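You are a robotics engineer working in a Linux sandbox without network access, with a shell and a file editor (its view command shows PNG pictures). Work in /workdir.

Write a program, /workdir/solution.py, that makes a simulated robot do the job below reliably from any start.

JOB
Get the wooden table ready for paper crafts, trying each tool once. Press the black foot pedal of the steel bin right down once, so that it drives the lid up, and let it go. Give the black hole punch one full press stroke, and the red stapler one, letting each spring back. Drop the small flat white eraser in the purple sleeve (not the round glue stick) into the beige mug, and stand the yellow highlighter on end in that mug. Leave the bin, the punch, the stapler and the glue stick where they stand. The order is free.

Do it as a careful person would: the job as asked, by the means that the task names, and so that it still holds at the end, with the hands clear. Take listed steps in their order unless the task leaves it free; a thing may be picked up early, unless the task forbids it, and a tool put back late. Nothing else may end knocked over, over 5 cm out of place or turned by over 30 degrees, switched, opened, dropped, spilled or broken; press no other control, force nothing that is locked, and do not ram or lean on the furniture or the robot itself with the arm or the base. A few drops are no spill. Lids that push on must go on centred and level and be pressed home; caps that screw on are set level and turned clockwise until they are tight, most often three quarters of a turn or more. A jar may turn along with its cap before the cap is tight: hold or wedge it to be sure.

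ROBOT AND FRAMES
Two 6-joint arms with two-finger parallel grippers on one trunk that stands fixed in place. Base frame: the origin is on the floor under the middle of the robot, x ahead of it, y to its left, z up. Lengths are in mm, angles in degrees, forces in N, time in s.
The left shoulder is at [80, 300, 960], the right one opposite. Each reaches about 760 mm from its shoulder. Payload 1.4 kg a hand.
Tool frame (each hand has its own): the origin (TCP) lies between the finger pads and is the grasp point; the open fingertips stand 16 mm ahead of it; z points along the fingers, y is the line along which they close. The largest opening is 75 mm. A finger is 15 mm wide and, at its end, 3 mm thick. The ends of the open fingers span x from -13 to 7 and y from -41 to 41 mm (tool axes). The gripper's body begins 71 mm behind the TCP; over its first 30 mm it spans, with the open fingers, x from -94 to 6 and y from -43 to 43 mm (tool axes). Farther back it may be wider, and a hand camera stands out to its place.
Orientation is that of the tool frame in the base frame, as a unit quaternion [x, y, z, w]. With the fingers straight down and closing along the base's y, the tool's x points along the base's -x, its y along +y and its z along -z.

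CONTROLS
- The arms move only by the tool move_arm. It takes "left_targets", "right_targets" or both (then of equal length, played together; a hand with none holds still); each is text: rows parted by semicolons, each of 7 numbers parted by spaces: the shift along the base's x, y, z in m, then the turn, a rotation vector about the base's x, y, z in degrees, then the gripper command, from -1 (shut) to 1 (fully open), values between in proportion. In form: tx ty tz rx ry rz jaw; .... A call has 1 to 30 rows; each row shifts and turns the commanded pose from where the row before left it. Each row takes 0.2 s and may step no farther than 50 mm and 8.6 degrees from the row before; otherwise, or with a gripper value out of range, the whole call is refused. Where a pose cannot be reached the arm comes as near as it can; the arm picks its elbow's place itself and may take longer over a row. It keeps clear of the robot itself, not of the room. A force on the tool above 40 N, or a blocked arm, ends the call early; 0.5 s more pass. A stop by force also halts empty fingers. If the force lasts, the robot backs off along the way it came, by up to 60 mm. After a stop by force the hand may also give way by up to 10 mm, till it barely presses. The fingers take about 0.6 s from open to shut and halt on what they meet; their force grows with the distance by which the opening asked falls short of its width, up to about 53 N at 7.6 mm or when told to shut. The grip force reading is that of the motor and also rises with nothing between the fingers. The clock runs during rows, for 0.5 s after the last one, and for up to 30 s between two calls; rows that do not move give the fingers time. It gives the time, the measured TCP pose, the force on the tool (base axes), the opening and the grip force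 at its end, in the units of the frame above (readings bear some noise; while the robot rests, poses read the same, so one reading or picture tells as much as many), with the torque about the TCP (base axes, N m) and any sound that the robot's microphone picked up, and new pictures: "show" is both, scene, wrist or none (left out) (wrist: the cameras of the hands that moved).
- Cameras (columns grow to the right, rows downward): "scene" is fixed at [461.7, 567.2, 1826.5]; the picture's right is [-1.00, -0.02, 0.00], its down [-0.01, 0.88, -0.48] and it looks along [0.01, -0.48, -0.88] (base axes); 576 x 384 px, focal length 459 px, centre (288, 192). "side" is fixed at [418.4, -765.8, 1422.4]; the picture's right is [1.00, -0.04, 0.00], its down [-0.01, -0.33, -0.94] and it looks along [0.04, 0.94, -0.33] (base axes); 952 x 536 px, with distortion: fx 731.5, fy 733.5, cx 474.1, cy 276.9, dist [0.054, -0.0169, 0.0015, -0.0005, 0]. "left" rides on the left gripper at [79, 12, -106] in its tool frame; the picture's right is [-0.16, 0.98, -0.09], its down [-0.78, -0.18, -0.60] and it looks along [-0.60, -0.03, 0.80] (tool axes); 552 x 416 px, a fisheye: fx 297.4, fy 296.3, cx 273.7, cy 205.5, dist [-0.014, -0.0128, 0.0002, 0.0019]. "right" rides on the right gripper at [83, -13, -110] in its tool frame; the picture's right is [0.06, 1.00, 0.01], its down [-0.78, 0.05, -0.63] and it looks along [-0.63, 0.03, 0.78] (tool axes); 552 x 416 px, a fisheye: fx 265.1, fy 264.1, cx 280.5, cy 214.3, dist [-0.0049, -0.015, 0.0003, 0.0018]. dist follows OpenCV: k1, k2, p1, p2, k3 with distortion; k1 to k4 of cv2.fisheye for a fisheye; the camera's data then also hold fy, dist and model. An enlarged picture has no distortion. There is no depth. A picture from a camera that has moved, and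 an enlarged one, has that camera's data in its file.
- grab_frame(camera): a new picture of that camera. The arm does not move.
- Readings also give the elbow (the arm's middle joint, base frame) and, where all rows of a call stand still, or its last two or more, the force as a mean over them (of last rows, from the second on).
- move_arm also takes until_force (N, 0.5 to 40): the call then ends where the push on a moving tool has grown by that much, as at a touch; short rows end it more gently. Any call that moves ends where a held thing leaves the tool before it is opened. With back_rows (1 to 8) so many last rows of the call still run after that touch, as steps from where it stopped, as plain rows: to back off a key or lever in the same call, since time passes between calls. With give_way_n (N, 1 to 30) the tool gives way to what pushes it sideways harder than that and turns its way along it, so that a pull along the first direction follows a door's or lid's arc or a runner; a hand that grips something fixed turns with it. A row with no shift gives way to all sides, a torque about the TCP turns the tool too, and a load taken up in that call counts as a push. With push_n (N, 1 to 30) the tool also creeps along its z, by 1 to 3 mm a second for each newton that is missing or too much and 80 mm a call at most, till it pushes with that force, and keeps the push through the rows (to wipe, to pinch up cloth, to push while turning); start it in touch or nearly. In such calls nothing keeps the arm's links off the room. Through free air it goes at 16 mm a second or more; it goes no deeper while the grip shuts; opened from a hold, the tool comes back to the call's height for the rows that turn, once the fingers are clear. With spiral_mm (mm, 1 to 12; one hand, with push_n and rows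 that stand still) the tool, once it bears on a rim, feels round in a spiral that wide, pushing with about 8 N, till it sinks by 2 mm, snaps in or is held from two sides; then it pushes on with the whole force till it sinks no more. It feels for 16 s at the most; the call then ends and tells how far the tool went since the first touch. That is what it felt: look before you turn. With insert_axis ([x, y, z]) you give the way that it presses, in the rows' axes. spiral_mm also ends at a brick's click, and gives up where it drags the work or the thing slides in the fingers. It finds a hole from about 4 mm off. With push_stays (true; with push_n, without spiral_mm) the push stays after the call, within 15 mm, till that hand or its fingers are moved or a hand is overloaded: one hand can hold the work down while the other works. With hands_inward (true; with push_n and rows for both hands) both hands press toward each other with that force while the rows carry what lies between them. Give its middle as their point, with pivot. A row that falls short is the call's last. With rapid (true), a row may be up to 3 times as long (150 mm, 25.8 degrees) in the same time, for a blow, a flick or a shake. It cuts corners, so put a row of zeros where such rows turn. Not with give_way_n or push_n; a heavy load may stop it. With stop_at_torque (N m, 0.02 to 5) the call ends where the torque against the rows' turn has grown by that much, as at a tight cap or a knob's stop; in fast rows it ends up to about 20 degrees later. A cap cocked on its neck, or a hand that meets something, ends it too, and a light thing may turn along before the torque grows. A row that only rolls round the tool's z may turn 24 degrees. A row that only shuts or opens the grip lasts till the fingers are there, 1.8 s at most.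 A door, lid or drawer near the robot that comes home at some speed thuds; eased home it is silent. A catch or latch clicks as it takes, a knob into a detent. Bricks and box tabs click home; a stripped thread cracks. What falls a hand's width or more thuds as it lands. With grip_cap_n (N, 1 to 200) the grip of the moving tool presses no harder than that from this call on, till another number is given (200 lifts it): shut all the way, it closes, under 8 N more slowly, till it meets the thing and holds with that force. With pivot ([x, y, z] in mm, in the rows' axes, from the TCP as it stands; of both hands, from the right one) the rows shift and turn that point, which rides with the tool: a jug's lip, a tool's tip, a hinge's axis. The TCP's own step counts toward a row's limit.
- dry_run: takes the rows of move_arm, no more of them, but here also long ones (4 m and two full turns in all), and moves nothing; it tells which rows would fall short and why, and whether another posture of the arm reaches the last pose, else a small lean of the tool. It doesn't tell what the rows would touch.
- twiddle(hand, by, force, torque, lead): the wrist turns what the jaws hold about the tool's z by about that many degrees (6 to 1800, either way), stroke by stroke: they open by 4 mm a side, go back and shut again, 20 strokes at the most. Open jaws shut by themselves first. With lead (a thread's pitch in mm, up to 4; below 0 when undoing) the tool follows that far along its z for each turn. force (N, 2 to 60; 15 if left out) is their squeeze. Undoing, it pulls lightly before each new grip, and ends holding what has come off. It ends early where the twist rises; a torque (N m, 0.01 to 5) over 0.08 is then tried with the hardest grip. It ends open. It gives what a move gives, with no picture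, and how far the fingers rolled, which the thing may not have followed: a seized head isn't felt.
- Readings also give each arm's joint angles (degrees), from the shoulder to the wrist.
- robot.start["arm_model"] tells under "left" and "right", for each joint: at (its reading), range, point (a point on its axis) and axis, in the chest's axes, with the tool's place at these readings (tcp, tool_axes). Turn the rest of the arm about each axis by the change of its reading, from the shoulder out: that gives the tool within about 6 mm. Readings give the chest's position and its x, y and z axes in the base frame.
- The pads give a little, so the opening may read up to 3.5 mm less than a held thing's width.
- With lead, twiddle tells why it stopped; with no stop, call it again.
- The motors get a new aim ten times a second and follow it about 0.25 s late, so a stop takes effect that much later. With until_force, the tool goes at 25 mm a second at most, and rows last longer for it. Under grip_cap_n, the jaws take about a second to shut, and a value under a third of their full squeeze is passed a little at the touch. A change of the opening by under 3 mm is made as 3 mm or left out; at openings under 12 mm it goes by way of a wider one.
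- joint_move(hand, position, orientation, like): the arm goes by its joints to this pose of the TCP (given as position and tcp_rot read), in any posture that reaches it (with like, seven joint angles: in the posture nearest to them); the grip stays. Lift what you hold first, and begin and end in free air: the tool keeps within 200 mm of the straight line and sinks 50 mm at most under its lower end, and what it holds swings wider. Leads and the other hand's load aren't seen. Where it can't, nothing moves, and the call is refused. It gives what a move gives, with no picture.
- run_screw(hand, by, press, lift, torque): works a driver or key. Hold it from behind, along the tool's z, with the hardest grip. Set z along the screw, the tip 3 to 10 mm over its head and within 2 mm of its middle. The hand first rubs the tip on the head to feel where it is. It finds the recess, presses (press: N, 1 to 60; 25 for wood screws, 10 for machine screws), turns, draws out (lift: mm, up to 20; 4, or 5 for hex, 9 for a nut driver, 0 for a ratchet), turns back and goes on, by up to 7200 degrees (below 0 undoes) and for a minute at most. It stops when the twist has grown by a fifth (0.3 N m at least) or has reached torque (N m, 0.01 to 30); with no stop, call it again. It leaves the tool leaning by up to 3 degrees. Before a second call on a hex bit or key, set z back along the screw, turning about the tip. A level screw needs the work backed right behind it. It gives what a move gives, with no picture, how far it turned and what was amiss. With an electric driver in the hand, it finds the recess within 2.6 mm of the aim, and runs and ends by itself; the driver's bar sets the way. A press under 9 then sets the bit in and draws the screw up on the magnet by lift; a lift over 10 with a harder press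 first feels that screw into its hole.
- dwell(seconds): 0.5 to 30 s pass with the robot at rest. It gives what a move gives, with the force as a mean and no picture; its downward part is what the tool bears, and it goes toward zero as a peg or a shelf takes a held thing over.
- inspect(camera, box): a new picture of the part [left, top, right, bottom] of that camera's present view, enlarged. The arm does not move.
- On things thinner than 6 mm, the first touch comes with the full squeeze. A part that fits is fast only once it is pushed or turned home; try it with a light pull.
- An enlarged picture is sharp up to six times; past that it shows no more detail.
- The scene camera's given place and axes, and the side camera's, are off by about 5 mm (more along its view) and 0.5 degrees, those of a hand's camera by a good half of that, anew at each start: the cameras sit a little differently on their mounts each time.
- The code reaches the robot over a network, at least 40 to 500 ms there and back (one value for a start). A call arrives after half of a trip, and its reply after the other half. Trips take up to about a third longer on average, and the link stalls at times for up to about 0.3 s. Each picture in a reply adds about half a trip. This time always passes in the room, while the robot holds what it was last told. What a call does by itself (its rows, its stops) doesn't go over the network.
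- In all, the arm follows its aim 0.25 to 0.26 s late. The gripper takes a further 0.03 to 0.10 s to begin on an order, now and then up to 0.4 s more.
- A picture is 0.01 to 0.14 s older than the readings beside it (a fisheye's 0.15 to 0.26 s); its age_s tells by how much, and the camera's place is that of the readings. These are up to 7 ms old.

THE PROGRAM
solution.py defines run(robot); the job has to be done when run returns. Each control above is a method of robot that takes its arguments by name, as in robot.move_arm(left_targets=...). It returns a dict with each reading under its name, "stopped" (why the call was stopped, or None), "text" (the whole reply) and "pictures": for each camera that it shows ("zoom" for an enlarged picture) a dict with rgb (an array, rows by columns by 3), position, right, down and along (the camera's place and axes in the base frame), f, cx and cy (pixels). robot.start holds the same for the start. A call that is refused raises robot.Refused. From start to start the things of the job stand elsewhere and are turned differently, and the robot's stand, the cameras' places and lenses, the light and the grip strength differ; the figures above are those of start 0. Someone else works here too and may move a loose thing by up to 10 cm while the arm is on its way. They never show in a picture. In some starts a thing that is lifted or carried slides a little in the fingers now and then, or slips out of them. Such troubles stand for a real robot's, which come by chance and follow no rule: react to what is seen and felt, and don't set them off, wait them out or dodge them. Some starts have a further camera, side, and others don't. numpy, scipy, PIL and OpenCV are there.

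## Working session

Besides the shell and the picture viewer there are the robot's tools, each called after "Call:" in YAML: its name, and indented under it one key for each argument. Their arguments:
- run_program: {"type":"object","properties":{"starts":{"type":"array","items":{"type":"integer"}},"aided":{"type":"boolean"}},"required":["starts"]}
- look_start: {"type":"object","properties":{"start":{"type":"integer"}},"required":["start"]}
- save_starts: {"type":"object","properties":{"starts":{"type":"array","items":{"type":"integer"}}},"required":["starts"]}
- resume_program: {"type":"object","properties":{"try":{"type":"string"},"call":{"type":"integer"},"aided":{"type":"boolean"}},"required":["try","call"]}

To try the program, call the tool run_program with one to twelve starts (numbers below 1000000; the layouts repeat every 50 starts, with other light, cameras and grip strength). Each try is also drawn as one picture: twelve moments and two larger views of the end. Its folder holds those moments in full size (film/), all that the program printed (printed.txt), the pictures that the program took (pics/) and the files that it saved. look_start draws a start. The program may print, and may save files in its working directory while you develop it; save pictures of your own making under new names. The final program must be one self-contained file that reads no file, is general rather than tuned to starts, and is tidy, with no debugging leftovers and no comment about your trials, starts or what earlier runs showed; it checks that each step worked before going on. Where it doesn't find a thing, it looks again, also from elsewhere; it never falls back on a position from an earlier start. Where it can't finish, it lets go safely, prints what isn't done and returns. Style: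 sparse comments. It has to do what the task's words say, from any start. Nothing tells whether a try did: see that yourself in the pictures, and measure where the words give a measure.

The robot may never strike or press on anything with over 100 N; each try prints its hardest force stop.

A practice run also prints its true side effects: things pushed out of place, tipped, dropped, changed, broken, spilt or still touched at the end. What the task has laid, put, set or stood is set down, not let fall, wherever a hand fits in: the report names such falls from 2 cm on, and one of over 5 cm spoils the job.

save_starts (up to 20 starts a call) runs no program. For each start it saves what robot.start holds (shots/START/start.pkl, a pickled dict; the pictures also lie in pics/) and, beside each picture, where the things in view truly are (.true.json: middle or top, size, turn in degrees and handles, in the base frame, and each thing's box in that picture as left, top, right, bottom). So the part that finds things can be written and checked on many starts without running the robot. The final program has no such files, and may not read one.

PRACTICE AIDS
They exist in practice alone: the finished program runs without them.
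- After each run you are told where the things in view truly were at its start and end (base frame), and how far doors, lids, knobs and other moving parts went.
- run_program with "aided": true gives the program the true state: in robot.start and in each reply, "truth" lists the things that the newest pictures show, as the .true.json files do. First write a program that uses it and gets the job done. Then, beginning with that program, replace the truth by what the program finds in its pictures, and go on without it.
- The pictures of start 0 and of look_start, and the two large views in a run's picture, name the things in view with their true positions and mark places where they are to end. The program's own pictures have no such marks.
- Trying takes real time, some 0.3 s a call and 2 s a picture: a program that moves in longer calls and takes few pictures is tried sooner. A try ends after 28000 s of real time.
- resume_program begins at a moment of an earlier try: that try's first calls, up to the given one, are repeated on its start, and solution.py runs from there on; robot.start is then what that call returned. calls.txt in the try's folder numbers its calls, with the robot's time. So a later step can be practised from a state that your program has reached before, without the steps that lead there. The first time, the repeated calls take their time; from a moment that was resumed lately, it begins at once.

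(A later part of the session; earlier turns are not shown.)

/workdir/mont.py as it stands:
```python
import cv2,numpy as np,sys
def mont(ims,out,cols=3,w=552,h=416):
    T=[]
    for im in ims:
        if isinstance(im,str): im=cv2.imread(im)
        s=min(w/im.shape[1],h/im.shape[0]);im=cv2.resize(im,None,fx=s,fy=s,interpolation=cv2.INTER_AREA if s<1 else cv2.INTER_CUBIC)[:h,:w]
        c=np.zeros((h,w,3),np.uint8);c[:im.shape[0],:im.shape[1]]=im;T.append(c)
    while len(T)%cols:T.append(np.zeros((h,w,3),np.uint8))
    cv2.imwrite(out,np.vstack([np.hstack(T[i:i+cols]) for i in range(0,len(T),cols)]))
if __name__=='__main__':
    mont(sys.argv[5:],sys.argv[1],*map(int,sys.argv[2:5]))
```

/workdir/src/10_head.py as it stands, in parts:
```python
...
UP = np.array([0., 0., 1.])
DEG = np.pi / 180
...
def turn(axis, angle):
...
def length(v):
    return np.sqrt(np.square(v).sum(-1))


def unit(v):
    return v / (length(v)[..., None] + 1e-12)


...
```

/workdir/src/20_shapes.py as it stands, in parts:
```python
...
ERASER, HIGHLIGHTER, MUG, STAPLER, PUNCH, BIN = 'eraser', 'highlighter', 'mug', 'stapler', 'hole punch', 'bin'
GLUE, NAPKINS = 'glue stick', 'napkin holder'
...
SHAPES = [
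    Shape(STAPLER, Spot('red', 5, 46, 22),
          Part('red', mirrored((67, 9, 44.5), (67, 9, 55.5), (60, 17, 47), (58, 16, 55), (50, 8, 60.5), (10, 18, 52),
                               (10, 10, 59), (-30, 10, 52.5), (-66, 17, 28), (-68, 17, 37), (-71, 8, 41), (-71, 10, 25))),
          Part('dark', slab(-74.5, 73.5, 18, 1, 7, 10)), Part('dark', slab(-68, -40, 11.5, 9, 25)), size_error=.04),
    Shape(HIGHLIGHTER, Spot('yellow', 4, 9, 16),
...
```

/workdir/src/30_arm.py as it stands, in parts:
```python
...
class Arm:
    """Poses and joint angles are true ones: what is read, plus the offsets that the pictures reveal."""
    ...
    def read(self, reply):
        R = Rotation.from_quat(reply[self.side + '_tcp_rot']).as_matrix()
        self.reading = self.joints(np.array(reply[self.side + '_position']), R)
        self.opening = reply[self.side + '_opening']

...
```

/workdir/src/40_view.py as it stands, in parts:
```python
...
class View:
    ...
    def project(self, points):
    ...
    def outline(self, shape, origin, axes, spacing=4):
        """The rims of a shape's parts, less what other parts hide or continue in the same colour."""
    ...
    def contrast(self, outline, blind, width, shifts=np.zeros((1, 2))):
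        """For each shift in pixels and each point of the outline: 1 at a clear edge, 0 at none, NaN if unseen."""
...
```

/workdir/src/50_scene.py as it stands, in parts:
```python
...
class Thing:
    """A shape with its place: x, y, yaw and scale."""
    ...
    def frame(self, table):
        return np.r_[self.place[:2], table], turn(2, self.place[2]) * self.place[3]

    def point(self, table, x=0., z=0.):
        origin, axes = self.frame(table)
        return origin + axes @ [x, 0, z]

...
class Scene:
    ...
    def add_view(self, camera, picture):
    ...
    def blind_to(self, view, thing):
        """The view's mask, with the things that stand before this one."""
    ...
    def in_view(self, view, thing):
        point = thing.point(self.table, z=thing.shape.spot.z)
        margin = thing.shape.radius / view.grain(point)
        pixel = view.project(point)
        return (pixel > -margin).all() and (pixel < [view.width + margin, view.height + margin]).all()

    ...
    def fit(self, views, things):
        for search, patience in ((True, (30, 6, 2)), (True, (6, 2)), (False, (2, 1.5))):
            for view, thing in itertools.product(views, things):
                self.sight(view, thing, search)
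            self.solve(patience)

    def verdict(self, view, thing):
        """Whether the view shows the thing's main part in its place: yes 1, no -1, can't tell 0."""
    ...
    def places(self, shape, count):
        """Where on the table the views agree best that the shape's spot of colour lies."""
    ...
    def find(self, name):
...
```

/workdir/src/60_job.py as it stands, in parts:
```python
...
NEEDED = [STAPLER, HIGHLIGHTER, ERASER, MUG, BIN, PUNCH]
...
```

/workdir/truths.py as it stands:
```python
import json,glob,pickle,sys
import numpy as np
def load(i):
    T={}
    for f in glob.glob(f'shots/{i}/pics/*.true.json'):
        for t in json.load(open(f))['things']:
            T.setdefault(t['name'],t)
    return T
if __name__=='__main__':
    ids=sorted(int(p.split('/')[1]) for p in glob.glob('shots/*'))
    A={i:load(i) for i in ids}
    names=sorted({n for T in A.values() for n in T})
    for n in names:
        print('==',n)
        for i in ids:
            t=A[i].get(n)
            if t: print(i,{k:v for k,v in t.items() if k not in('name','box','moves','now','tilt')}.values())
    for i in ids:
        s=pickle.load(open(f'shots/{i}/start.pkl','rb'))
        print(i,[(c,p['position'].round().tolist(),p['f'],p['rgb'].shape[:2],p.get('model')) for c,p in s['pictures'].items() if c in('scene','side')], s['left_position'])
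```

Call:
run_program:
  starts: [0,1,2,3,4,5,6,7,8,12,14,15]
  aided: true

```text
start 0: the program ran to its end; ended at 42 s after 26 calls; force stops 0; side effects: none; picture: runs/008_start0/film.png
truly, at the start (base frame, mm): trash can pedal middle [644.0, -54.0, 939.0], turned to -0.0 degrees (shut 0.0, open 6.0); hole punch lever middle [677.0, 106.0, 954.0], turned to -0.0 degrees (shut 0.0, open 16.0); stapler arm middle [541.0, 18.0, 943.0], turned to -0.0 degrees (shut 0.0, open 9.0); eraser middle [484.0, 173.0, 906.0], turned -16.0 degrees; cart mug top [611.0, 245.0, 905.0], turned -121.0 degrees; highlighter middle [487.0, 368.0, 909.0], turned -131.0 degrees; mug middle [601.0, 229.0, 950.0], turned -121.0 degrees; stapler middle [541.0, 19.0, 917.0], turned -103.0 degrees; hole punch middle [683.0, 98.0, 918.0], turned -144.0 degrees
truly, at the end (base frame, mm): trash can pedal middle [644.0, -54.0, 939.0], turned to -0.0 degrees (shut 0.0, open 6.0); hole punch lever middle [677.0, 106.0, 954.0], turned to -0.0 degrees (shut 0.0, open 16.0); stapler arm middle [541.0, 18.0, 943.0], turned to -0.0 degrees (shut 0.0, open 9.0); eraser middle [484.0, 173.0, 906.0], turned -16.0 degrees; cart mug top [611.0, 245.0, 905.0], turned -121.0 degrees; highlighter middle [487.0, 368.0, 909.0], turned -131.0 degrees; mug middle [601.0, 229.0, 950.0], turned -121.0 degrees; stapler middle [541.0, 19.0, 917.0], turned -103.0 degrees
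truly, parts that move: trash can pedal turns from 0 (shut) to 6 (open) degrees: -0 at the start, -0 to -0 on the way, -0 at the end; hole punch lever turns from 0 (shut) to 16 (open) degrees: -0 at the start, -0 to -0 on the way, -0 at the end; stapler arm turns from 0 (shut) to 9 (open) degrees: -0 at the start, -0 to -0 on the way, -0 at the end; trash can lid turns from 0 (shut) to 94 (open) degrees: -0 at the start, -0 to -0 on the way, -0 at the end

start 1: the program ran to its end; ended at 52 s after 26 calls; force stops 0; side effects: none; picture: runs/008_start1/film.png
truly, at the start (base frame, mm): trash can pedal middle [714.0, -323.0, 949.0], turned to -0.0 degrees (shut 0.0, open 6.0); hole punch lever middle [757.0, 21.0, 967.0], turned to -0.0 degrees (shut 0.0, open 16.0); stapler arm middle [617.0, -59.0, 951.0], turned to -0.0 degrees (shut 0.0, open 9.0); eraser middle [549.0, 62.0, 916.0], turned -104.0 degrees; cart mug top [693.0, 140.0, 915.0], turned 71.0 degrees; highlighter middle [594.0, 293.0, 918.0], turned -141.0 degrees; stapler middle [616.0, -58.0, 926.0], turned -64.0 degrees; mug middle [699.0, 157.0, 960.0], turned 71.0 degrees
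truly, at the end (base frame, mm): trash can pedal middle [714.0, -323.0, 949.0], turned to -0.0 degrees (shut 0.0, open 6.0); hole punch lever middle [757.0, 21.0, 967.0], turned to -0.0 degrees (shut 0.0, open 16.0); stapler arm middle [617.0, -59.0, 951.0], turned to -0.0 degrees (shut 0.0, open 9.0); eraser middle [549.0, 62.0, 916.0], turned -104.0 degrees; cart mug top [693.0, 140.0, 915.0], turned 71.0 degrees; highlighter middle [594.0, 293.0, 918.0], turned -141.0 degrees; stapler middle [616.0, -58.0, 926.0], turned -64.0 degrees; mug middle [699.0, 157.0, 960.0], turned 71.0 degrees
truly, parts that move: trash can pedal turns from 0 (shut) to 6 (open) degrees: -0 at the start, -0 to -0 on the way, -0 at the end; hole punch lever turns from 0 (shut) to 16 (open) degrees: -0 at the start, -0 to -0 on the way, -0 at the end; stapler arm turns from 0 (shut) to 9 (open) degrees: -0 at the start, -0 to -0 on the way, -0 at the end

start 2: the program ran to its end; ended at 39 s after 26 calls; force stops 0; side effects: none; picture: runs/008_start2/film.png
truly, at the start (base frame, mm): trash can pedal middle [552.0, -68.0, 933.0], turned to -0.0 degrees (shut 0.0, open 6.0); hole punch lever middle [646.0, 112.0, 951.0], turned to -0.0 degrees (shut 0.0, open 16.0); stapler arm middle [498.0, 34.0, 935.0], turned to -0.0 degrees (shut 0.0, open 9.0); eraser middle [437.0, 174.0, 899.0], turned 145.0 degrees; cart mug top [532.0, 236.0, 899.0], turned 24.0 degrees; highlighter middle [501.0, 410.0, 902.0], turned 166.0 degrees; mug middle [549.0, 243.0, 944.0], turned 24.0 degrees; stapler middle [497.0, 35.0, 910.0], turned -75.0 degrees; trash can middle [665.0, -166.0, 1066.0], turned -131.0 degrees; hole punch middle [654.0, 105.0, 913.0], turned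 -129.0 degrees
truly, at the end (base frame, mm): trash can pedal middle [552.0, -68.0, 933.0], turned to -0.0 degrees (shut 0.0, open 6.0); hole punch lever middle [646.0, 112.0, 951.0], turned to -0.0 degrees (shut 0.0, open 16.0); stapler arm middle [498.0, 34.0, 935.0], turned to -0.0 degrees (shut 0.0, open 9.0); eraser middle [437.0, 174.0, 899.0], turned 145.0 degrees; cart mug top [532.0, 236.0, 899.0], turned 24.0 degrees; highlighter middle [501.0, 410.0, 902.0], turned 166.0 degrees; mug middle [549.0, 243.0, 944.0], turned 24.0 degrees; stapler middle [497.0, 35.0, 910.0], turned -75.0 degrees; trash can middle [665.0, -166.0, 1066.0], turned -131.0 degrees; hole punch middle [654.0, 105.0, 913.0], turned -129.0 degrees; trash can lid middle [664.0, -165.0, 1257.0], turned to -0.0 degrees (shut 0.0, open 94.0)
truly, parts that move: trash can pedal turns from 0 (shut) to 6 (open) degrees: -0 at the start, -0 to -0 on the way, -0 at the end; hole punch lever turns from 0 (shut) to 16 (open) degrees: -0 at the start, -0 to -0 on the way, -0 at the end; stapler arm turns from 0 (shut) to 9 (open) degrees: -0 at the start, -0 to -0 on the way, -0 at the end; trash can lid turns from 0 (shut) to 94 (open) degrees: -0 at the start, -0 to -0 on the way, -0 at the end

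start 3: the program ran to its end; ended at 47 s after 26 calls; force stops 0; side effects: none; picture: runs/008_start3/film.png
truly, at the start (base frame, mm): trash can pedal middle [626.0, -131.0, 930.0], turned to -0.0 degrees (shut 0.0, open 6.0); hole punch lever middle [712.0, 115.0, 944.0], turned to -0.0 degrees (shut 0.0, open 16.0); stapler arm middle [571.0, 41.0, 930.0], turned to -0.0 degrees (shut 0.0, open 9.0); eraser middle [507.0, 141.0, 896.0], turned -117.0 degrees; cart mug top [594.0, 285.0, 896.0], turned -47.0 degrees; highlighter middle [539.0, 432.0, 899.0], turned 63.0 degrees; mug middle [606.0, 272.0, 941.0], turned -47.0 degrees; stapler middle [571.0, 42.0, 906.0], turned -87.0 degrees; hole punch middle [717.0, 123.0, 908.0], turned -30.0 degrees; trash can middle [775.0, -120.0, 1063.0], turned -85.0 degrees
truly, at the end (base frame, mm): trash can pedal middle [626.0, -131.0, 930.0], turned to -0.0 degrees (shut 0.0, open 6.0); hole punch lever middle [712.0, 115.0, 944.0], turned to -0.0 degrees (shut 0.0, open 16.0); stapler arm middle [571.0, 41.0, 930.0], turned to -0.0 degrees (shut 0.0, open 9.0); eraser middle [507.0, 141.0, 896.0], turned -117.0 degrees; cart mug top [594.0, 285.0, 896.0], turned -47.0 degrees; highlighter middle [539.0, 432.0, 899.0], turned 63.0 degrees; mug middle [606.0, 272.0, 941.0], turned -47.0 degrees; stapler middle [571.0, 42.0, 906.0], turned -87.0 degrees
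truly, parts that move: trash can pedal turns from 0 (shut) to 6 (open) degrees: -0 at the start, -0 to -0 on the way, -0 at the end; hole punch lever turns from 0 (shut) to 16 (open) degrees: -0 at the start, -0 to -0 on the way, -0 at the end; stapler arm turns from 0 (shut) to 9 (open) degrees: -0 at the start, -0 to -0 on the way, -0 at the end; trash can lid turns from 0 (shut) to 94 (open) degrees: -0 at the start, -0 to -0 on the way, -0 at the end

start 4: the program ran to its end; ended at 44 s after 26 calls; force stops 0; side effects: none; picture: runs/008_start4/film.png
truly, at the start (base frame, mm): trash can pedal middle [555.0, -235.0, 944.0], turned to -0.0 degrees (shut 0.0, open 6.0); hole punch lever middle [611.0, -107.0, 961.0], turned to -0.0 degrees (shut 0.0, open 16.0); stapler arm middle [444.0, -184.0, 947.0], turned to -0.0 degrees (shut 0.0, open 9.0); eraser middle [396.0, 43.0, 911.0], turned -131.0 degrees; cart mug top [503.0, 38.0, 910.0], turned -50.0 degrees; highlighter middle [592.0, 143.0, 913.0], turned -23.0 degrees; stapler middle [444.0, -183.0, 921.0], turned -111.0 degrees; mug middle [515.0, 24.0, 955.0], turned -50.0 degrees; trash can middle [666.0, -335.0, 1077.0], turned -132.0 degrees; hole punch middle [620.0, -102.0, 923.0], turned -62.0 degrees
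truly, at the end (base frame, mm): trash can pedal middle [555.0, -235.0, 944.0], turned to -0.0 degrees (shut 0.0, open 6.0); hole punch lever middle [611.0, -107.0, 961.0], turned to -0.0 degrees (shut 0.0, open 16.0); stapler arm middle [444.0, -184.0, 947.0], turned to -0.0 degrees (shut 0.0, open 9.0); eraser middle [396.0, 43.0, 911.0], turned -131.0 degrees; cart mug top [503.0, 38.0, 910.0], turned -50.0 degrees; highlighter middle [592.0, 143.0, 913.0], turned -23.0 degrees; stapler middle [444.0, -183.0, 921.0], turned -111.0 degrees; mug middle [515.0, 24.0, 955.0], turned -50.0 degrees; trash can middle [666.0, -335.0, 1077.0], turned -132.0 degrees; hole punch middle [620.0, -102.0, 923.0], turned -62.0 degrees; trash can lid middle [665.0, -334.0, 1268.0], turned to -0.0 degrees (shut 0.0, open 94.0)
truly, parts that move: trash can pedal turns from 0 (shut) to 6 (open) degrees: -0 at the start, -0 to -0 on the way, -0 at the end; hole punch lever turns from 0 (shut) to 16 (open) degrees: -0 at the start, -0 to -0 on the way, -0 at the end; stapler arm turns from 0 (shut) to 9 (open) degrees: -0 at the start, -0 to -0 on the way, -0 at the end; trash can lid turns from 0 (shut) to 94 (open) degrees: -0 at the start, -0 to -0 on the way, -0 at the end

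start 5: the program ran to its end; ended at 47 s after 26 calls; force stops 0; side effects: none; picture: runs/008_start5/film.png
truly, at the start (base frame, mm): trash can pedal middle [557.0, -141.0, 938.0], turned to -0.0 degrees (shut 0.0, open 6.0); hole punch lever middle [630.0, 97.0, 955.0], turned to -0.0 degrees (shut 0.0, open 16.0); stapler arm middle [486.0, 24.0, 940.0], turned to -0.0 degrees (shut 0.0, open 9.0); eraser middle [440.0, 156.0, 905.0], turned -19.0 degrees; cart mug top [533.0, 235.0, 904.0], turned -10.0 degrees; highlighter middle [434.0, 396.0, 908.0], turned 151.0 degrees; mug middle [551.0, 232.0, 949.0], turned -10.0 degrees; stapler middle [487.0, 25.0, 915.0], turned -134.0 degrees; trash can middle [685.0, -220.0, 1072.0], turned -121.0 degrees; hole punch middle [640.0, 96.0, 918.0], turned -94.0 degrees; glue stick middle [730.0, 301.0, 945.0], turned 95.0 degrees
truly, at the end (base frame, mm): trash can pedal middle [557.0, -141.0, 938.0], turned to -0.0 degrees (shut 0.0, open 6.0); hole punch lever middle [630.0, 97.0, 955.0], turned to -0.0 degrees (shut 0.0, open 16.0); stapler arm middle [486.0, 24.0, 940.0], turned to -0.0 degrees (shut 0.0, open 9.0); eraser middle [440.0, 156.0, 905.0], turned -19.0 degrees; cart mug top [533.0, 235.0, 904.0], turned -10.0 degrees; highlighter middle [434.0, 396.0, 908.0], turned 151.0 degrees; mug middle [551.0, 232.0, 949.0], turned -10.0 degrees; stapler middle [487.0, 25.0, 915.0], turned -134.0 degrees; trash can middle [685.0, -220.0, 1072.0], turned -121.0 degrees; hole punch middle [640.0, 96.0, 918.0], turned -94.0 degrees
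truly, parts that move: trash can pedal turns from 0 (shut) to 6 (open) degrees: -0 at the start, -0 to -0 on the way, -0 at the end; hole punch lever turns from 0 (shut) to 16 (open) degrees: -0 at the start, -0 to -0 on the way, -0 at the end; stapler arm turns from 0 (shut) to 9 (open) degrees: -0 at the start, -0 to -0 on the way, -0 at the end; trash can lid turns from 0 (shut) to 94 (open) degrees: -0 at the start, -0 to -0 on the way, -0 at the end

start 6: the program ran to its end; ended at 39 s after 26 calls; force stops 0; side effects: none; picture: runs/008_start6/film.png
truly, at the start (base frame, mm): trash can pedal middle [662.0, -318.0, 932.0], turned to -0.0 degrees (shut 0.0, open 6.0); hole punch lever middle [724.0, 61.0, 950.0], turned to -0.0 degrees (shut 0.0, open 16.0); stapler arm middle [573.0, -10.0, 933.0], turned to -0.0 degrees (shut 0.0, open 9.0); eraser middle [534.0, 152.0, 898.0], turned 156.0 degrees; highlighter middle [550.0, 285.0, 901.0], turned 62.0 degrees; mug middle [655.0, 196.0, 943.0], turned -4.0 degrees; stapler middle [572.0, -9.0, 908.0], turned -52.0 degrees; trash can middle [771.0, -215.0, 1065.0], turned -47.0 degrees; hole punch middle [729.0, 70.0, 911.0], turned -30.0 degrees
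truly, at the end (base frame, mm): trash can pedal middle [662.0, -318.0, 932.0], turned to -0.0 degrees (shut 0.0, open 6.0); hole punch lever middle [724.0, 61.0, 950.0], turned to -0.0 degrees (shut 0.0, open 16.0); stapler arm middle [573.0, -10.0, 933.0], turned to -0.0 degrees (shut 0.0, open 9.0); eraser middle [534.0, 152.0, 898.0], turned 156.0 degrees; cart mug top [636.0, 197.0, 898.0], turned -4.0 degrees; highlighter middle [550.0, 285.0, 901.0], turned 62.0 degrees; mug middle [655.0, 196.0, 943.0], turned -4.0 degrees; stapler middle [572.0, -9.0, 908.0], turned -52.0 degrees
truly, parts that move: trash can pedal turns from 0 (shut) to 6 (open) degrees: -0 at the start, -0 to -0 on the way, -0 at the end; hole punch lever turns from 0 (shut) to 16 (open) degrees: -0 at the start, -0 to -0 on the way, -0 at the end; stapler arm turns from 0 (shut) to 9 (open) degrees: -0 at the start, -0 to -0 on the way, -0 at the end

start 7: the program ran to its end; ended at 53 s after 26 calls; force stops 0; side effects: none; picture: runs/008_start7/film.png
truly, at the start (base frame, mm): trash can pedal middle [596.0, -463.0, 946.0], turned to -0.0 degrees (shut 0.0, open 6.0); hole punch lever middle [637.0, -112.0, 964.0], turned to -0.0 degrees (shut 0.0, open 16.0); stapler arm middle [503.0, -194.0, 949.0], turned to -0.0 degrees (shut 0.0, open 9.0); eraser middle [424.0, -17.0, 912.0], turned -34.0 degrees; cart mug top [553.0, 28.0, 912.0], turned 34.0 degrees; highlighter middle [463.0, 241.0, 915.0], turned -85.0 degrees; stapler middle [502.0, -193.0, 923.0], turned -52.0 degrees; mug middle [568.0, 38.0, 957.0], turned 34.0 degrees; hole punch middle [647.0, -111.0, 925.0], turned -81.0 degrees; trash can middle [709.0, -364.0, 1079.0], turned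 -49.0 degrees
truly, at the end (base frame, mm): trash can pedal middle [596.0, -463.0, 946.0], turned to -0.0 degrees (shut 0.0, open 6.0); hole punch lever middle [637.0, -112.0, 964.0], turned to -0.0 degrees (shut 0.0, open 16.0); stapler arm middle [503.0, -194.0, 949.0], turned to -0.0 degrees (shut 0.0, open 9.0); eraser middle [424.0, -17.0, 912.0], turned -34.0 degrees; cart mug top [553.0, 28.0, 912.0], turned 34.0 degrees; highlighter middle [463.0, 241.0, 915.0], turned -85.0 degrees; stapler middle [502.0, -193.0, 923.0], turned -52.0 degrees; mug middle [568.0, 38.0, 957.0], turned 34.0 degrees; trash can middle [709.0, -364.0, 1079.0], turned -49.0 degrees; hole punch middle [647.0, -111.0, 925.0], turned -81.0 degrees
truly, parts that move: trash can pedal turns from 0 (shut) to 6 (open) degrees: -0 at the start, -0 to -0 on the way, -0 at the end; hole punch lever turns from 0 (shut) to 16 (open) degrees: -0 at the start, -0 to -0 on the way, -0 at the end; stapler arm turns from 0 (shut) to 9 (open) degrees: -0 at the start, -0 to -0 on the way, -0 at the end; trash can lid turns from 0 (shut) to 94 (open) degrees: -0 at the start, -0 to -0 on the way, -0 at the end

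start 8: the program ran to its end; ended at 43 s after 26 calls; force stops 0; side effects: none; picture: runs/008_start8/film.png
truly, at the start (base frame, mm): trash can pedal middle [628.0, -206.0, 937.0], turned to -0.0 degrees (shut 0.0, open 6.0); hole punch lever middle [713.0, 63.0, 954.0], turned to -0.0 degrees (shut 0.0, open 16.0); stapler arm middle [569.0, -14.0, 942.0], turned to -0.0 degrees (shut 0.0, open 9.0); eraser middle [512.0, 128.0, 904.0], turned 78.0 degrees; cart mug top [637.0, 218.0, 903.0], turned 37.0 degrees; highlighter middle [618.0, 323.0, 907.0], turned 41.0 degrees; mug middle [652.0, 229.0, 948.0], turned 37.0 degrees; stapler middle [568.0, -13.0, 915.0], turned -63.0 degrees; hole punch middle [718.0, 72.0, 917.0], turned -31.0 degrees; trash can middle [778.0, -208.0, 1071.0], turned -91.0 degrees; glue stick middle [824.0, 241.0, 944.0], turned 153.0 degrees
truly, at the end (base frame, mm): trash can pedal middle [628.0, -206.0, 937.0], turned to -0.0 degrees (shut 0.0, open 6.0); hole punch lever middle [713.0, 63.0, 954.0], turned to -0.0 degrees (shut 0.0, open 16.0); stapler arm middle [569.0, -14.0, 942.0], turned to -0.0 degrees (shut 0.0, open 9.0); eraser middle [512.0, 128.0, 904.0], turned 78.0 degrees; cart mug top [637.0, 218.0, 903.0], turned 37.0 degrees; highlighter middle [618.0, 323.0, 907.0], turned 41.0 degrees; mug middle [652.0, 229.0, 948.0], turned 37.0 degrees; stapler middle [568.0, -13.0, 915.0], turned -63.0 degrees
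truly, parts that move: trash can pedal turns from 0 (shut) to 6 (open) degrees: -0 at the start, -0 to -0 on the way, -0 at the end; hole punch lever turns from 0 (shut) to 16 (open) degrees: -0 at the start, -0 to -0 on the way, -0 at the end; stapler arm turns from 0 (shut) to 9 (open) degrees: -0 at the start, -0 to -0 on the way, -0 at the end; trash can lid turns from 0 (shut) to 94 (open) degrees: -0 at the start, -0 to -0 on the way, -0 at the end

start 12: the program ran to its end; ended at 28 s after 16 calls; force stops 0; side effects: none; picture: runs/008_start12/film.png
truly, at the start (base frame, mm): trash can pedal middle [618.0, 372.0, 945.0], turned to -0.0 degrees (shut 0.0, open 6.0); hole punch lever middle [423.0, 691.0, 962.0], turned to -0.0 degrees (shut 0.0, open 16.0); stapler arm middle [366.0, 529.0, 946.0], turned to -0.0 degrees (shut 0.0, open 9.0); eraser middle [260.0, 600.0, 911.0], turned -85.0 degrees; highlighter middle [48.0, 852.0, 914.0], turned 14.0 degrees; stapler middle [364.0, 530.0, 921.0], turned -13.0 degrees; trash can middle [603.0, 522.0, 1078.0], turned 6.0 degrees; hole punch middle [433.0, 693.0, 924.0], turned -79.0 degrees
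truly, at the end (base frame, mm): trash can pedal middle [618.0, 372.0, 945.0], turned to -0.0 degrees (shut 0.0, open 6.0); hole punch lever middle [423.0, 691.0, 962.0], turned to -0.0 degrees (shut 0.0, open 16.0); stapler arm middle [366.0, 529.0, 946.0], turned to -0.0 degrees (shut 0.0, open 9.0); eraser middle [260.0, 600.0, 911.0], turned -85.0 degrees; cart mug top [251.0, 813.0, 911.0], turned 162.0 degrees; highlighter middle [48.0, 852.0, 914.0], turned 14.0 degrees; stapler middle [364.0, 530.0, 921.0], turned -13.0 degrees; trash can middle [603.0, 522.0, 1078.0], turned 6.0 degrees; hole punch middle [433.0, 693.0, 924.0], turned -79.0 degrees; trash can lid middle [603.0, 521.0, 1269.0], turned to -0.0 degrees (shut 0.0, open 94.0)
truly, parts that move: trash can pedal turns from 0 (shut) to 6 (open) degrees: -0 at the start, -0 to -0 on the way, -0 at the end; hole punch lever turns from 0 (shut) to 16 (open) degrees: -0 at the start, -0 to -0 on the way, -0 at the end; stapler arm turns from 0 (shut) to 9 (open) degrees: -0 at the start, -0 to -0 on the way, -0 at the end; trash can lid turns from 0 (shut) to 94 (open) degrees: -0 at the start, -0 to -0 on the way, -0 at the end

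start 14: the program ran to its end; ended at 45 s after 26 calls; force stops 0; side effects: none; picture: runs/008_start14/film.png
truly, at the start (base frame, mm): trash can pedal middle [664.0, -172.0, 933.0], turned to -0.0 degrees (shut 0.0, open 6.0); hole punch lever middle [701.0, 5.0, 948.0], turned to -0.0 degrees (shut 0.0, open 16.0); stapler arm middle [542.0, -48.0, 934.0], turned to -0.0 degrees (shut 0.0, open 9.0); eraser middle [510.0, 134.0, 900.0], turned 121.0 degrees; cart mug top [635.0, 139.0, 899.0], turned -13.0 degrees; highlighter middle [548.0, 239.0, 902.0], turned -165.0 degrees; mug middle [652.0, 135.0, 944.0], turned -13.0 degrees; stapler middle [541.0, -47.0, 910.0], turned -54.0 degrees; trash can middle [737.0, -303.0, 1066.0], turned -151.0 degrees; hole punch middle [711.0, 4.0, 912.0], turned -95.0 degrees
truly, at the end (base frame, mm): trash can pedal middle [664.0, -172.0, 933.0], turned to -0.0 degrees (shut 0.0, open 6.0); hole punch lever middle [701.0, 5.0, 948.0], turned to -0.0 degrees (shut 0.0, open 16.0); stapler arm middle [542.0, -48.0, 934.0], turned to -0.0 degrees (shut 0.0, open 9.0); eraser middle [510.0, 134.0, 900.0], turned 121.0 degrees; cart mug top [635.0, 139.0, 899.0], turned -13.0 degrees; highlighter middle [548.0, 239.0, 902.0], turned -165.0 degrees; stapler middle [541.0, -47.0, 910.0], turned -54.0 degrees; mug middle [652.0, 135.0, 944.0], turned -13.0 degrees
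truly, parts that move: trash can pedal turns from 0 (shut) to 6 (open) degrees: -0 at the start, -0 to -0 on the way, -0 at the end; hole punch lever turns from 0 (shut) to 16 (open) degrees: -0 at the start, -0 to -0 on the way, -0 at the end; stapler arm turns from 0 (shut) to 9 (open) degrees: -0 at the start, -0 to -0 on the way, -0 at the end

start 15: the program ran to its end; ended at 37 s after 26 calls; force stops 0; side effects: none; picture: runs/008_start15/film.png
truly, at the start (base frame, mm): trash can pedal middle [483.0, -360.0, 949.0], turned to -0.0 degrees (shut 0.0, open 6.0); hole punch lever middle [605.0, -33.0, 966.0], turned to -0.0 degrees (shut 0.0, open 16.0); stapler arm middle [443.0, -78.0, 948.0], turned to -0.0 degrees (shut 0.0, open 9.0); eraser middle [496.0, 52.0, 916.0], turned -108.0 degrees; cart mug top [568.0, 118.0, 915.0], turned 38.0 degrees; highlighter middle [535.0, 249.0, 918.0], turned 73.0 degrees; mug middle [582.0, 129.0, 960.0], turned 38.0 degrees; trash can middle [605.0, -274.0, 1082.0], turned -55.0 degrees; stapler middle [443.0, -77.0, 925.0], turned -87.0 degrees; glue stick middle [711.0, 150.0, 959.0], turned 109.0 degrees
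truly, at the end (base frame, mm): trash can pedal middle [483.0, -360.0, 949.0], turned to -0.0 degrees (shut 0.0, open 6.0); hole punch lever middle [605.0, -33.0, 966.0], turned to -0.0 degrees (shut 0.0, open 16.0); stapler arm middle [443.0, -78.0, 948.0], turned to -0.0 degrees (shut 0.0, open 9.0); eraser middle [496.0, 52.0, 916.0], turned -108.0 degrees; cart mug top [568.0, 118.0, 915.0], turned 38.0 degrees; highlighter middle [535.0, 249.0, 918.0], turned 73.0 degrees; stapler middle [443.0, -77.0, 925.0], turned -87.0 degrees; trash can middle [605.0, -274.0, 1082.0], turned -55.0 degrees; mug middle [582.0, 129.0, 960.0], turned 38.0 degrees; trash can lid middle [604.0, -274.0, 1273.0], turned to -0.0 degrees (shut 0.0, open 94.0); hole punch middle [613.0, -38.0, 928.0], turned -123.0 degrees
truly, parts that move: trash can pedal turns from 0 (shut) to 6 (open) degrees: -0 at the start, -0 to -0 on the way, -0 at the end; hole punch lever turns from 0 (shut) to 16 (open) degrees: -0 at the start, -0 to -0 on the way, -0 at the end; stapler arm turns from 0 (shut) to 9 (open) degrees: -0 at the start, -0 to -0 on the way, -0 at the end; trash can lid turns from 0 (shut) to 94 (open) degrees: -0 at the start, -0 to -0 on the way, -0 at the end
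```

```bash
cd /workdir && cat > dev/lab.py <<'E'
import os;os.environ['OMP_NUM_THREADS']=os.environ['OPENBLAS_NUM_THREADS']='1'
import sys,glob,pickle,time,types;sys.path[:0]=['.','dev']
for _f in sorted(glob.glob('src/*.py')): exec(compile(open(_f).read(),_f,'exec'))
cv2.setNumThreads(1)
from mont import mont
from truths import load
np.set_printoptions(precision=1,suppress=True,linewidth=190)
exec(open('dev/truth_things.py').read())
def rebuild(path,upto=None):
    L=pickle.load(open(path+'/log.pkl','rb'));r=types.SimpleNamespace(start=L['start'])
    arms=[Arm(r,s) for s in('left','right')];sc=Scene(arms)
    for e in L['views'][:upto]: feed(sc,e)
    return sc,L
def feed(sc,e):
    cam,pic,st=e[:3]
    for a,(q,o) in zip(sc.arms,st): a.reading,a.opening=q,o
    pic=dict(pic);pic['rgb']=cv2.imdecode(pic['rgb'],1);v=sc.add_view(cam,pic);v.rgb=pic['rgb'];return v
def draw(sc,v,things=None,k=1):
    im=cv2.resize(v.rgb[...,::-1],None,fx=k,fy=k,interpolation=cv2.INTER_CUBIC)
    m=cv2.resize(np.isnan(v.blind).astype(np.uint8),None,fx=k,fy=k)>0;im[m]=im[m]//2+np.uint8([60,0,0])
    for t in things or sc.things.values():
        if not sc.in_view(v,t): continue
        o=v.outline(t.shape,*t.frame(sc.table));c=v.contrast(o,sc.blind_to(v,t),3)[0]
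        for u,cc in zip(v.project(o.points),c):
            if np.isfinite(cc): cv2.circle(im,tuple(((u+.5)*k-.5).round().astype(int).tolist()),k-1,(0,255,0) if cc>.5 else (255,0,255),-1)
    return im
def errors(sc,T):
    W,z=true_things(T);o=[f'z{sc.table-z:+.0f}']
    for n in NEEDED+[GLUE,NAPKINS]:
        t=sc.things.get(n)
        if t is None: o.append(n[:4]+':NONE');continue
        vd=[sc.verdict(v,t) for v in sc.views];s=f'+{vd.count(1)}'+(f'-{vd.count(-1)}' if -1 in vd else '')
        if n in W:
            d=t.place-W[n].place;a=(d[2]/DEG+180)%360-180
            o.append(f'{n[:4]}{s}({d[0]:.0f},{d[1]:.0f},{a:.0f})'+('!!' if length(d[:2])>15 or abs(a)>8 and n!=GLUE else ''))
        else: o.append(n[:4]+s)
    return ' '.join(o)
E
cat > dev/truth_things.py <<'E'
def true_things(T):
    S = {s.name: s for s in SHAPES[::-1]}; W = {}
    z = T['stapler arm']['pivot'][2] - 24 if 'stapler' not in T else T['stapler']['foot_top_z'][0]
    for n in (ERASER, HIGHLIGHTER):
        if n in T: W[n] = Thing(S[n], [*T[n]['centre'][:2], T[n]['yaw'] * DEG, 1])
    if 'mug' in T:
        y = T['mug']['yaw'] * DEG; W[MUG] = Thing(S[MUG], [*(T['mug']['centre'] - 18.5 * turn(2, y)[:, 0])[:2], y, 1])
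    elif 'cart mug' in T:
        t = T['cart mug']; W[MUG] = Thing(S[MUG], [*t.get('top', t.get('centre'))[:2], t['yaw'] * DEG, 1])
    for n, k, px, hx in ((STAPLER, 'stapler arm', -59, 40), (PUNCH, 'hole punch lever', -27, 35), (BIN, 'trash can pedal', None, 153)):
        if k in T:
            h = np.array(T[k]['handles'][0]); d = (h - T[k]['pivot'])[:2]; s = length(d) / (hx - px) if px else 1
            a = np.cross(T[k]['axis'], UP)[:2]; d = unit(a * np.sign(a @ d))
            W[n] = Thing(S[n], [*(h[:2] - hx * s * d), np.arctan2(d[1], d[0]), s])
    if GLUE in T:
        t = T[GLUE]; W[GLUE] = Thing([s for s in SHAPES if s.name == GLUE][int(np.ptp(t['foot_top_z']) < 50)], [*t['centre'][:2], t['yaw'] * DEG, 1])
    return W, z
E
cat > dev/vtest.py <<'E'
exec(open('dev/lab.py').read())
for p in sys.argv[1:]:
    t=time.time();sc,L=rebuild(p,8)
    for n in NEEDED+[GLUE,NAPKINS]: sc.find(n)
    sc.fit(sc.views,list(sc.things.values()))
    print(p[5:],f'{time.time()-t:.0f}s',errors(sc,L['views'][len(sc.views)-1][3]),flush=True)
    mont([draw(sc,v,k=2) for v in sc.views],f'view/v{p.split("start")[1]}.png',3,640,470)
E
python3 dev/vtest.py runs/008_start0 runs/008_start2 & python3 dev/vtest.py runs/008_start1 runs/008_start3; wait
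```

```text
008_start1 10s z+1 stap+7(-6,3,1) high+6(-8,1,1) eras+7(-6,2,1) mug+7(-8,2,0) bin+5(-5,5,0) hole+8(-10,3,0) glue+2 napk+4-1
008_start0 11s z-5 stap+6(-6,0,-0) high+7(-7,2,1) eras+8(-5,1,0) mug+8(-5,2,-0) bin+6(-4,2,1) hole+7(-7,1,1) glue+7(-4,4,-35) napk+5
008_start3 10s z-0 stap+8(-2,-2,0) high+6(-2,-1,-179)!! eras+8(-3,-3,1) mug+5(-2,-3,2) bin+6(-2,-3,-1) hole+7(-4,-4,-0) glue+5 napk+5
008_start2 12s z+2 stap+6(-0,3,0) high+7(-1,4,-0) eras+8(-1,3,-1) mug+7(-1,3,1) bin+1(53,156,5)!! hole+7(-1,4,-0) glue+6(-1,4,-160) napk:NONE
```

View /workdir/view/v0.png

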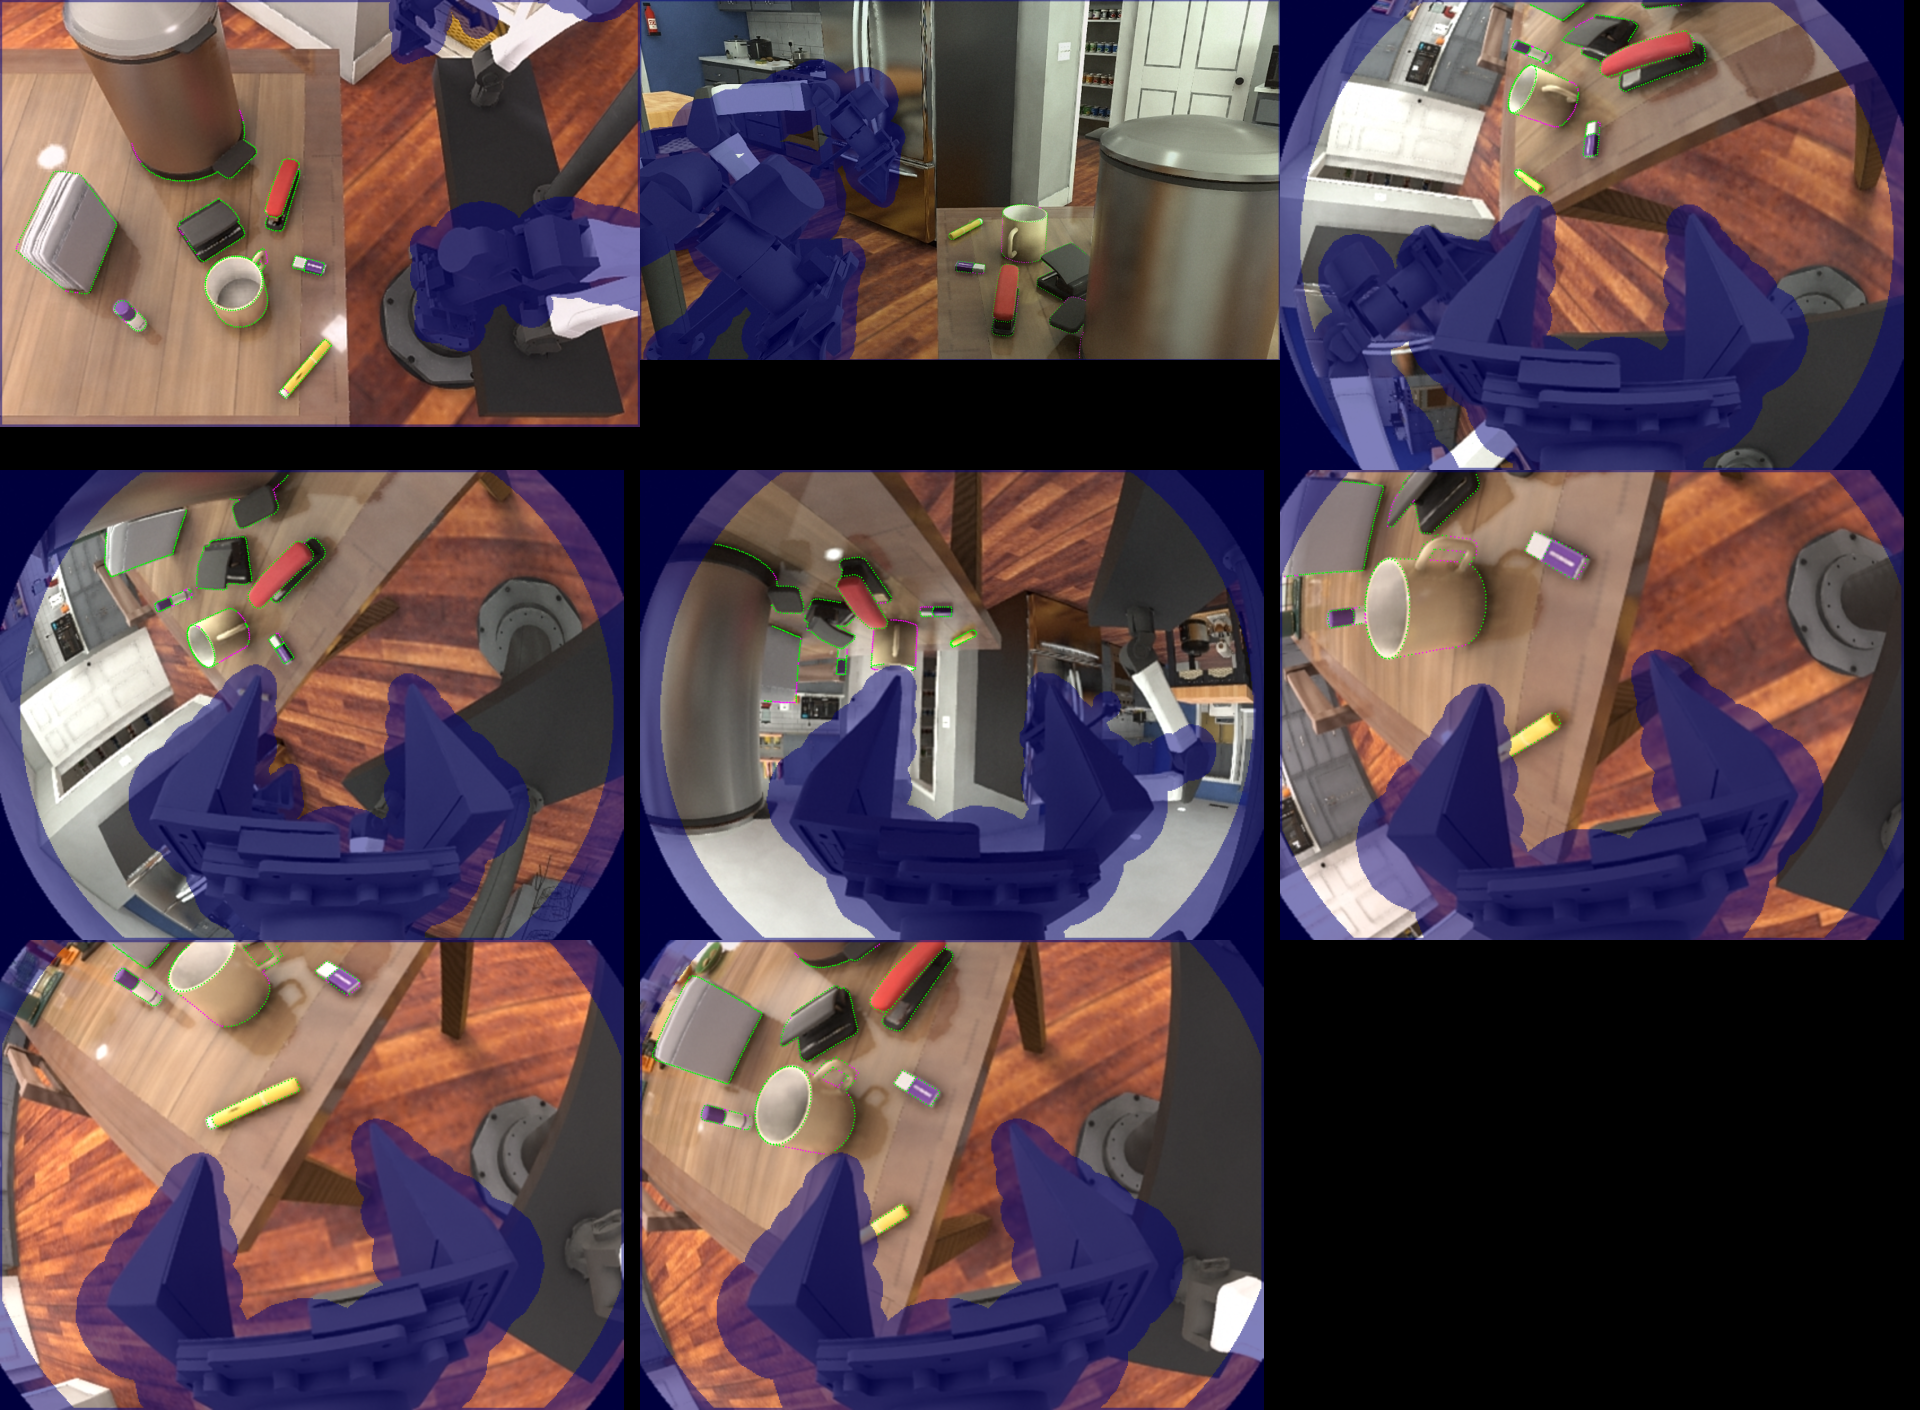

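```bash
cd /workdir && (python3 dev/vtest.py runs/008_start{4,5,6,7} & python3 dev/vtest.py runs/008_start{8,12,14,15}; wait)
cat > dev/t1.py <<'E'
exec(open('dev/lab.py').read())
for p in sorted(glob.glob('runs/008_*')):
    sc,L=rebuild(p,8);W,z=true_things(L['truth'])
    for n in NEEDED[:3]: sc.find(n)
    o=[]
    for s in SHAPES[:6]:
        pl=sc.places(s,4);tp=W[s.name].point(z,s.spot.x)[:2]
        o.append([int(length(x-tp)) for x in pl][:4 if s.name in(BIN,PUNCH) else 1])
    print(p,o,flush=True)
E
python3 dev/t1.py
```

```text
008_start8 10s z+1 stap+8(1,-0,0) high+4(2,0,0) eras+8(1,-0,-1) mug+8(1,-1,2) bin+4(-1,-0,-0) hole+8(-1,-2,-0) glue+5(-0,-1,12) napk+7
008_start4 11s z-3 stap+6(-7,-5,0) high+6(-3,-4,-180)!! eras+8(-8,-2,1) mug+7(-7,-3,1) bin+5(-5,-2,0) hole+4-1(-8,-2,-0) glue+4 napk+4
008_start12 7s z-4 stap+4(-5,-4,0) high+4(-0,-2,-180)!! eras+5(-5,-3,1) mug+5(-5,-2,1) bin+3(-6,-2,-1) hole+3(-8,-4,0) glue+4(-6,-4,-155) napk+4
008_start5 10s z+0 stap+6(9,2,-0) high+7(7,1,-1) eras+8(9,1,1) mug+8(7,1,2) bin+2(9,3,-1) hole+5(5,2,1) glue+8(7,3,-76) napk+5-1
008_start14 10s z-0 stap+6(-4,1,0) high+8(-2,1,-0) eras+8(-3,2,-1) mug+8(-2,0,-2) bin+4(-6,1,0) hole+6(-5,0,-1) glue+5 napk+5-1
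008_start6 10s z-1 stap+6(-3,3,0) high+8(-3,5,-0) eras+1(-2,4,1) mug+8(-3,4,-1) bin+4(-4,3,-0) hole+8(-5,2,1) glue+4-2 napk+8
008_start15 12s z-3 stap+7(-2,2,-0) high+6(-2,4,-1) eras+8(-2,3,1) mug+8(-2,3,177)!! bin:NONE hole+5-1(-4,3,-1) glue+8(-2,3,41) napk+5-2
008_start7 13s z+0 stap+8(1,-5,0) high+5(1,-5,0) eras+8(2,-6,0) mug+8(1,-6,1) bin+4(-0,-6,-1) hole+3-1(-1,-5,-0) glue+4 napk:NONE
runs/008_start0 [[44], [39], [5], [28], [196, 6, 366, 626], [38, 29, 163, 176]]
runs/008_start1 [[37], [42], [5], [30], [2, 230, 335, 306], [51, 14, 47, 320]]
runs/008_start12 [[26], [43], [1], [10], [5, 199, 369, 311], [51, 37, 23, 85]]
runs/008_start14 [[36], [30], [5], [7], [16, 388, 348, 244], [13, 47, 181, 67]]
runs/008_start15 [[32], [34], [5], [17], [6, 303, 144, 204], [14, 64, 46, 209]]
runs/008_start2 [[36], [41], [4], [22], [239, 371, 337, 182], [24, 77, 38, 216]]
runs/008_start3 [[10], [34], [7], [42], [9, 169, 299, 228], [17, 57, 255, 209]]
runs/008_start4 [[36], [44], [9], [14], [5, 244, 125, 183], [42, 137, 478, 99]]
runs/008_start5 [[13], [43], [12], [8], [6, 469, 244, 403], [15, 45, 58, 51]]
runs/008_start6 [[28], [21], [6], [23], [5, 234, 386, 311], [13, 49, 47, 219]]
runs/008_start7 [[18], [45], [6], [28], [8, 229, 331, 303], [53, 10, 199, 352]]
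runs/008_start8 [[35], [37], [4], [24], [9, 346, 508, 389], [34, 73, 26, 260]]
```

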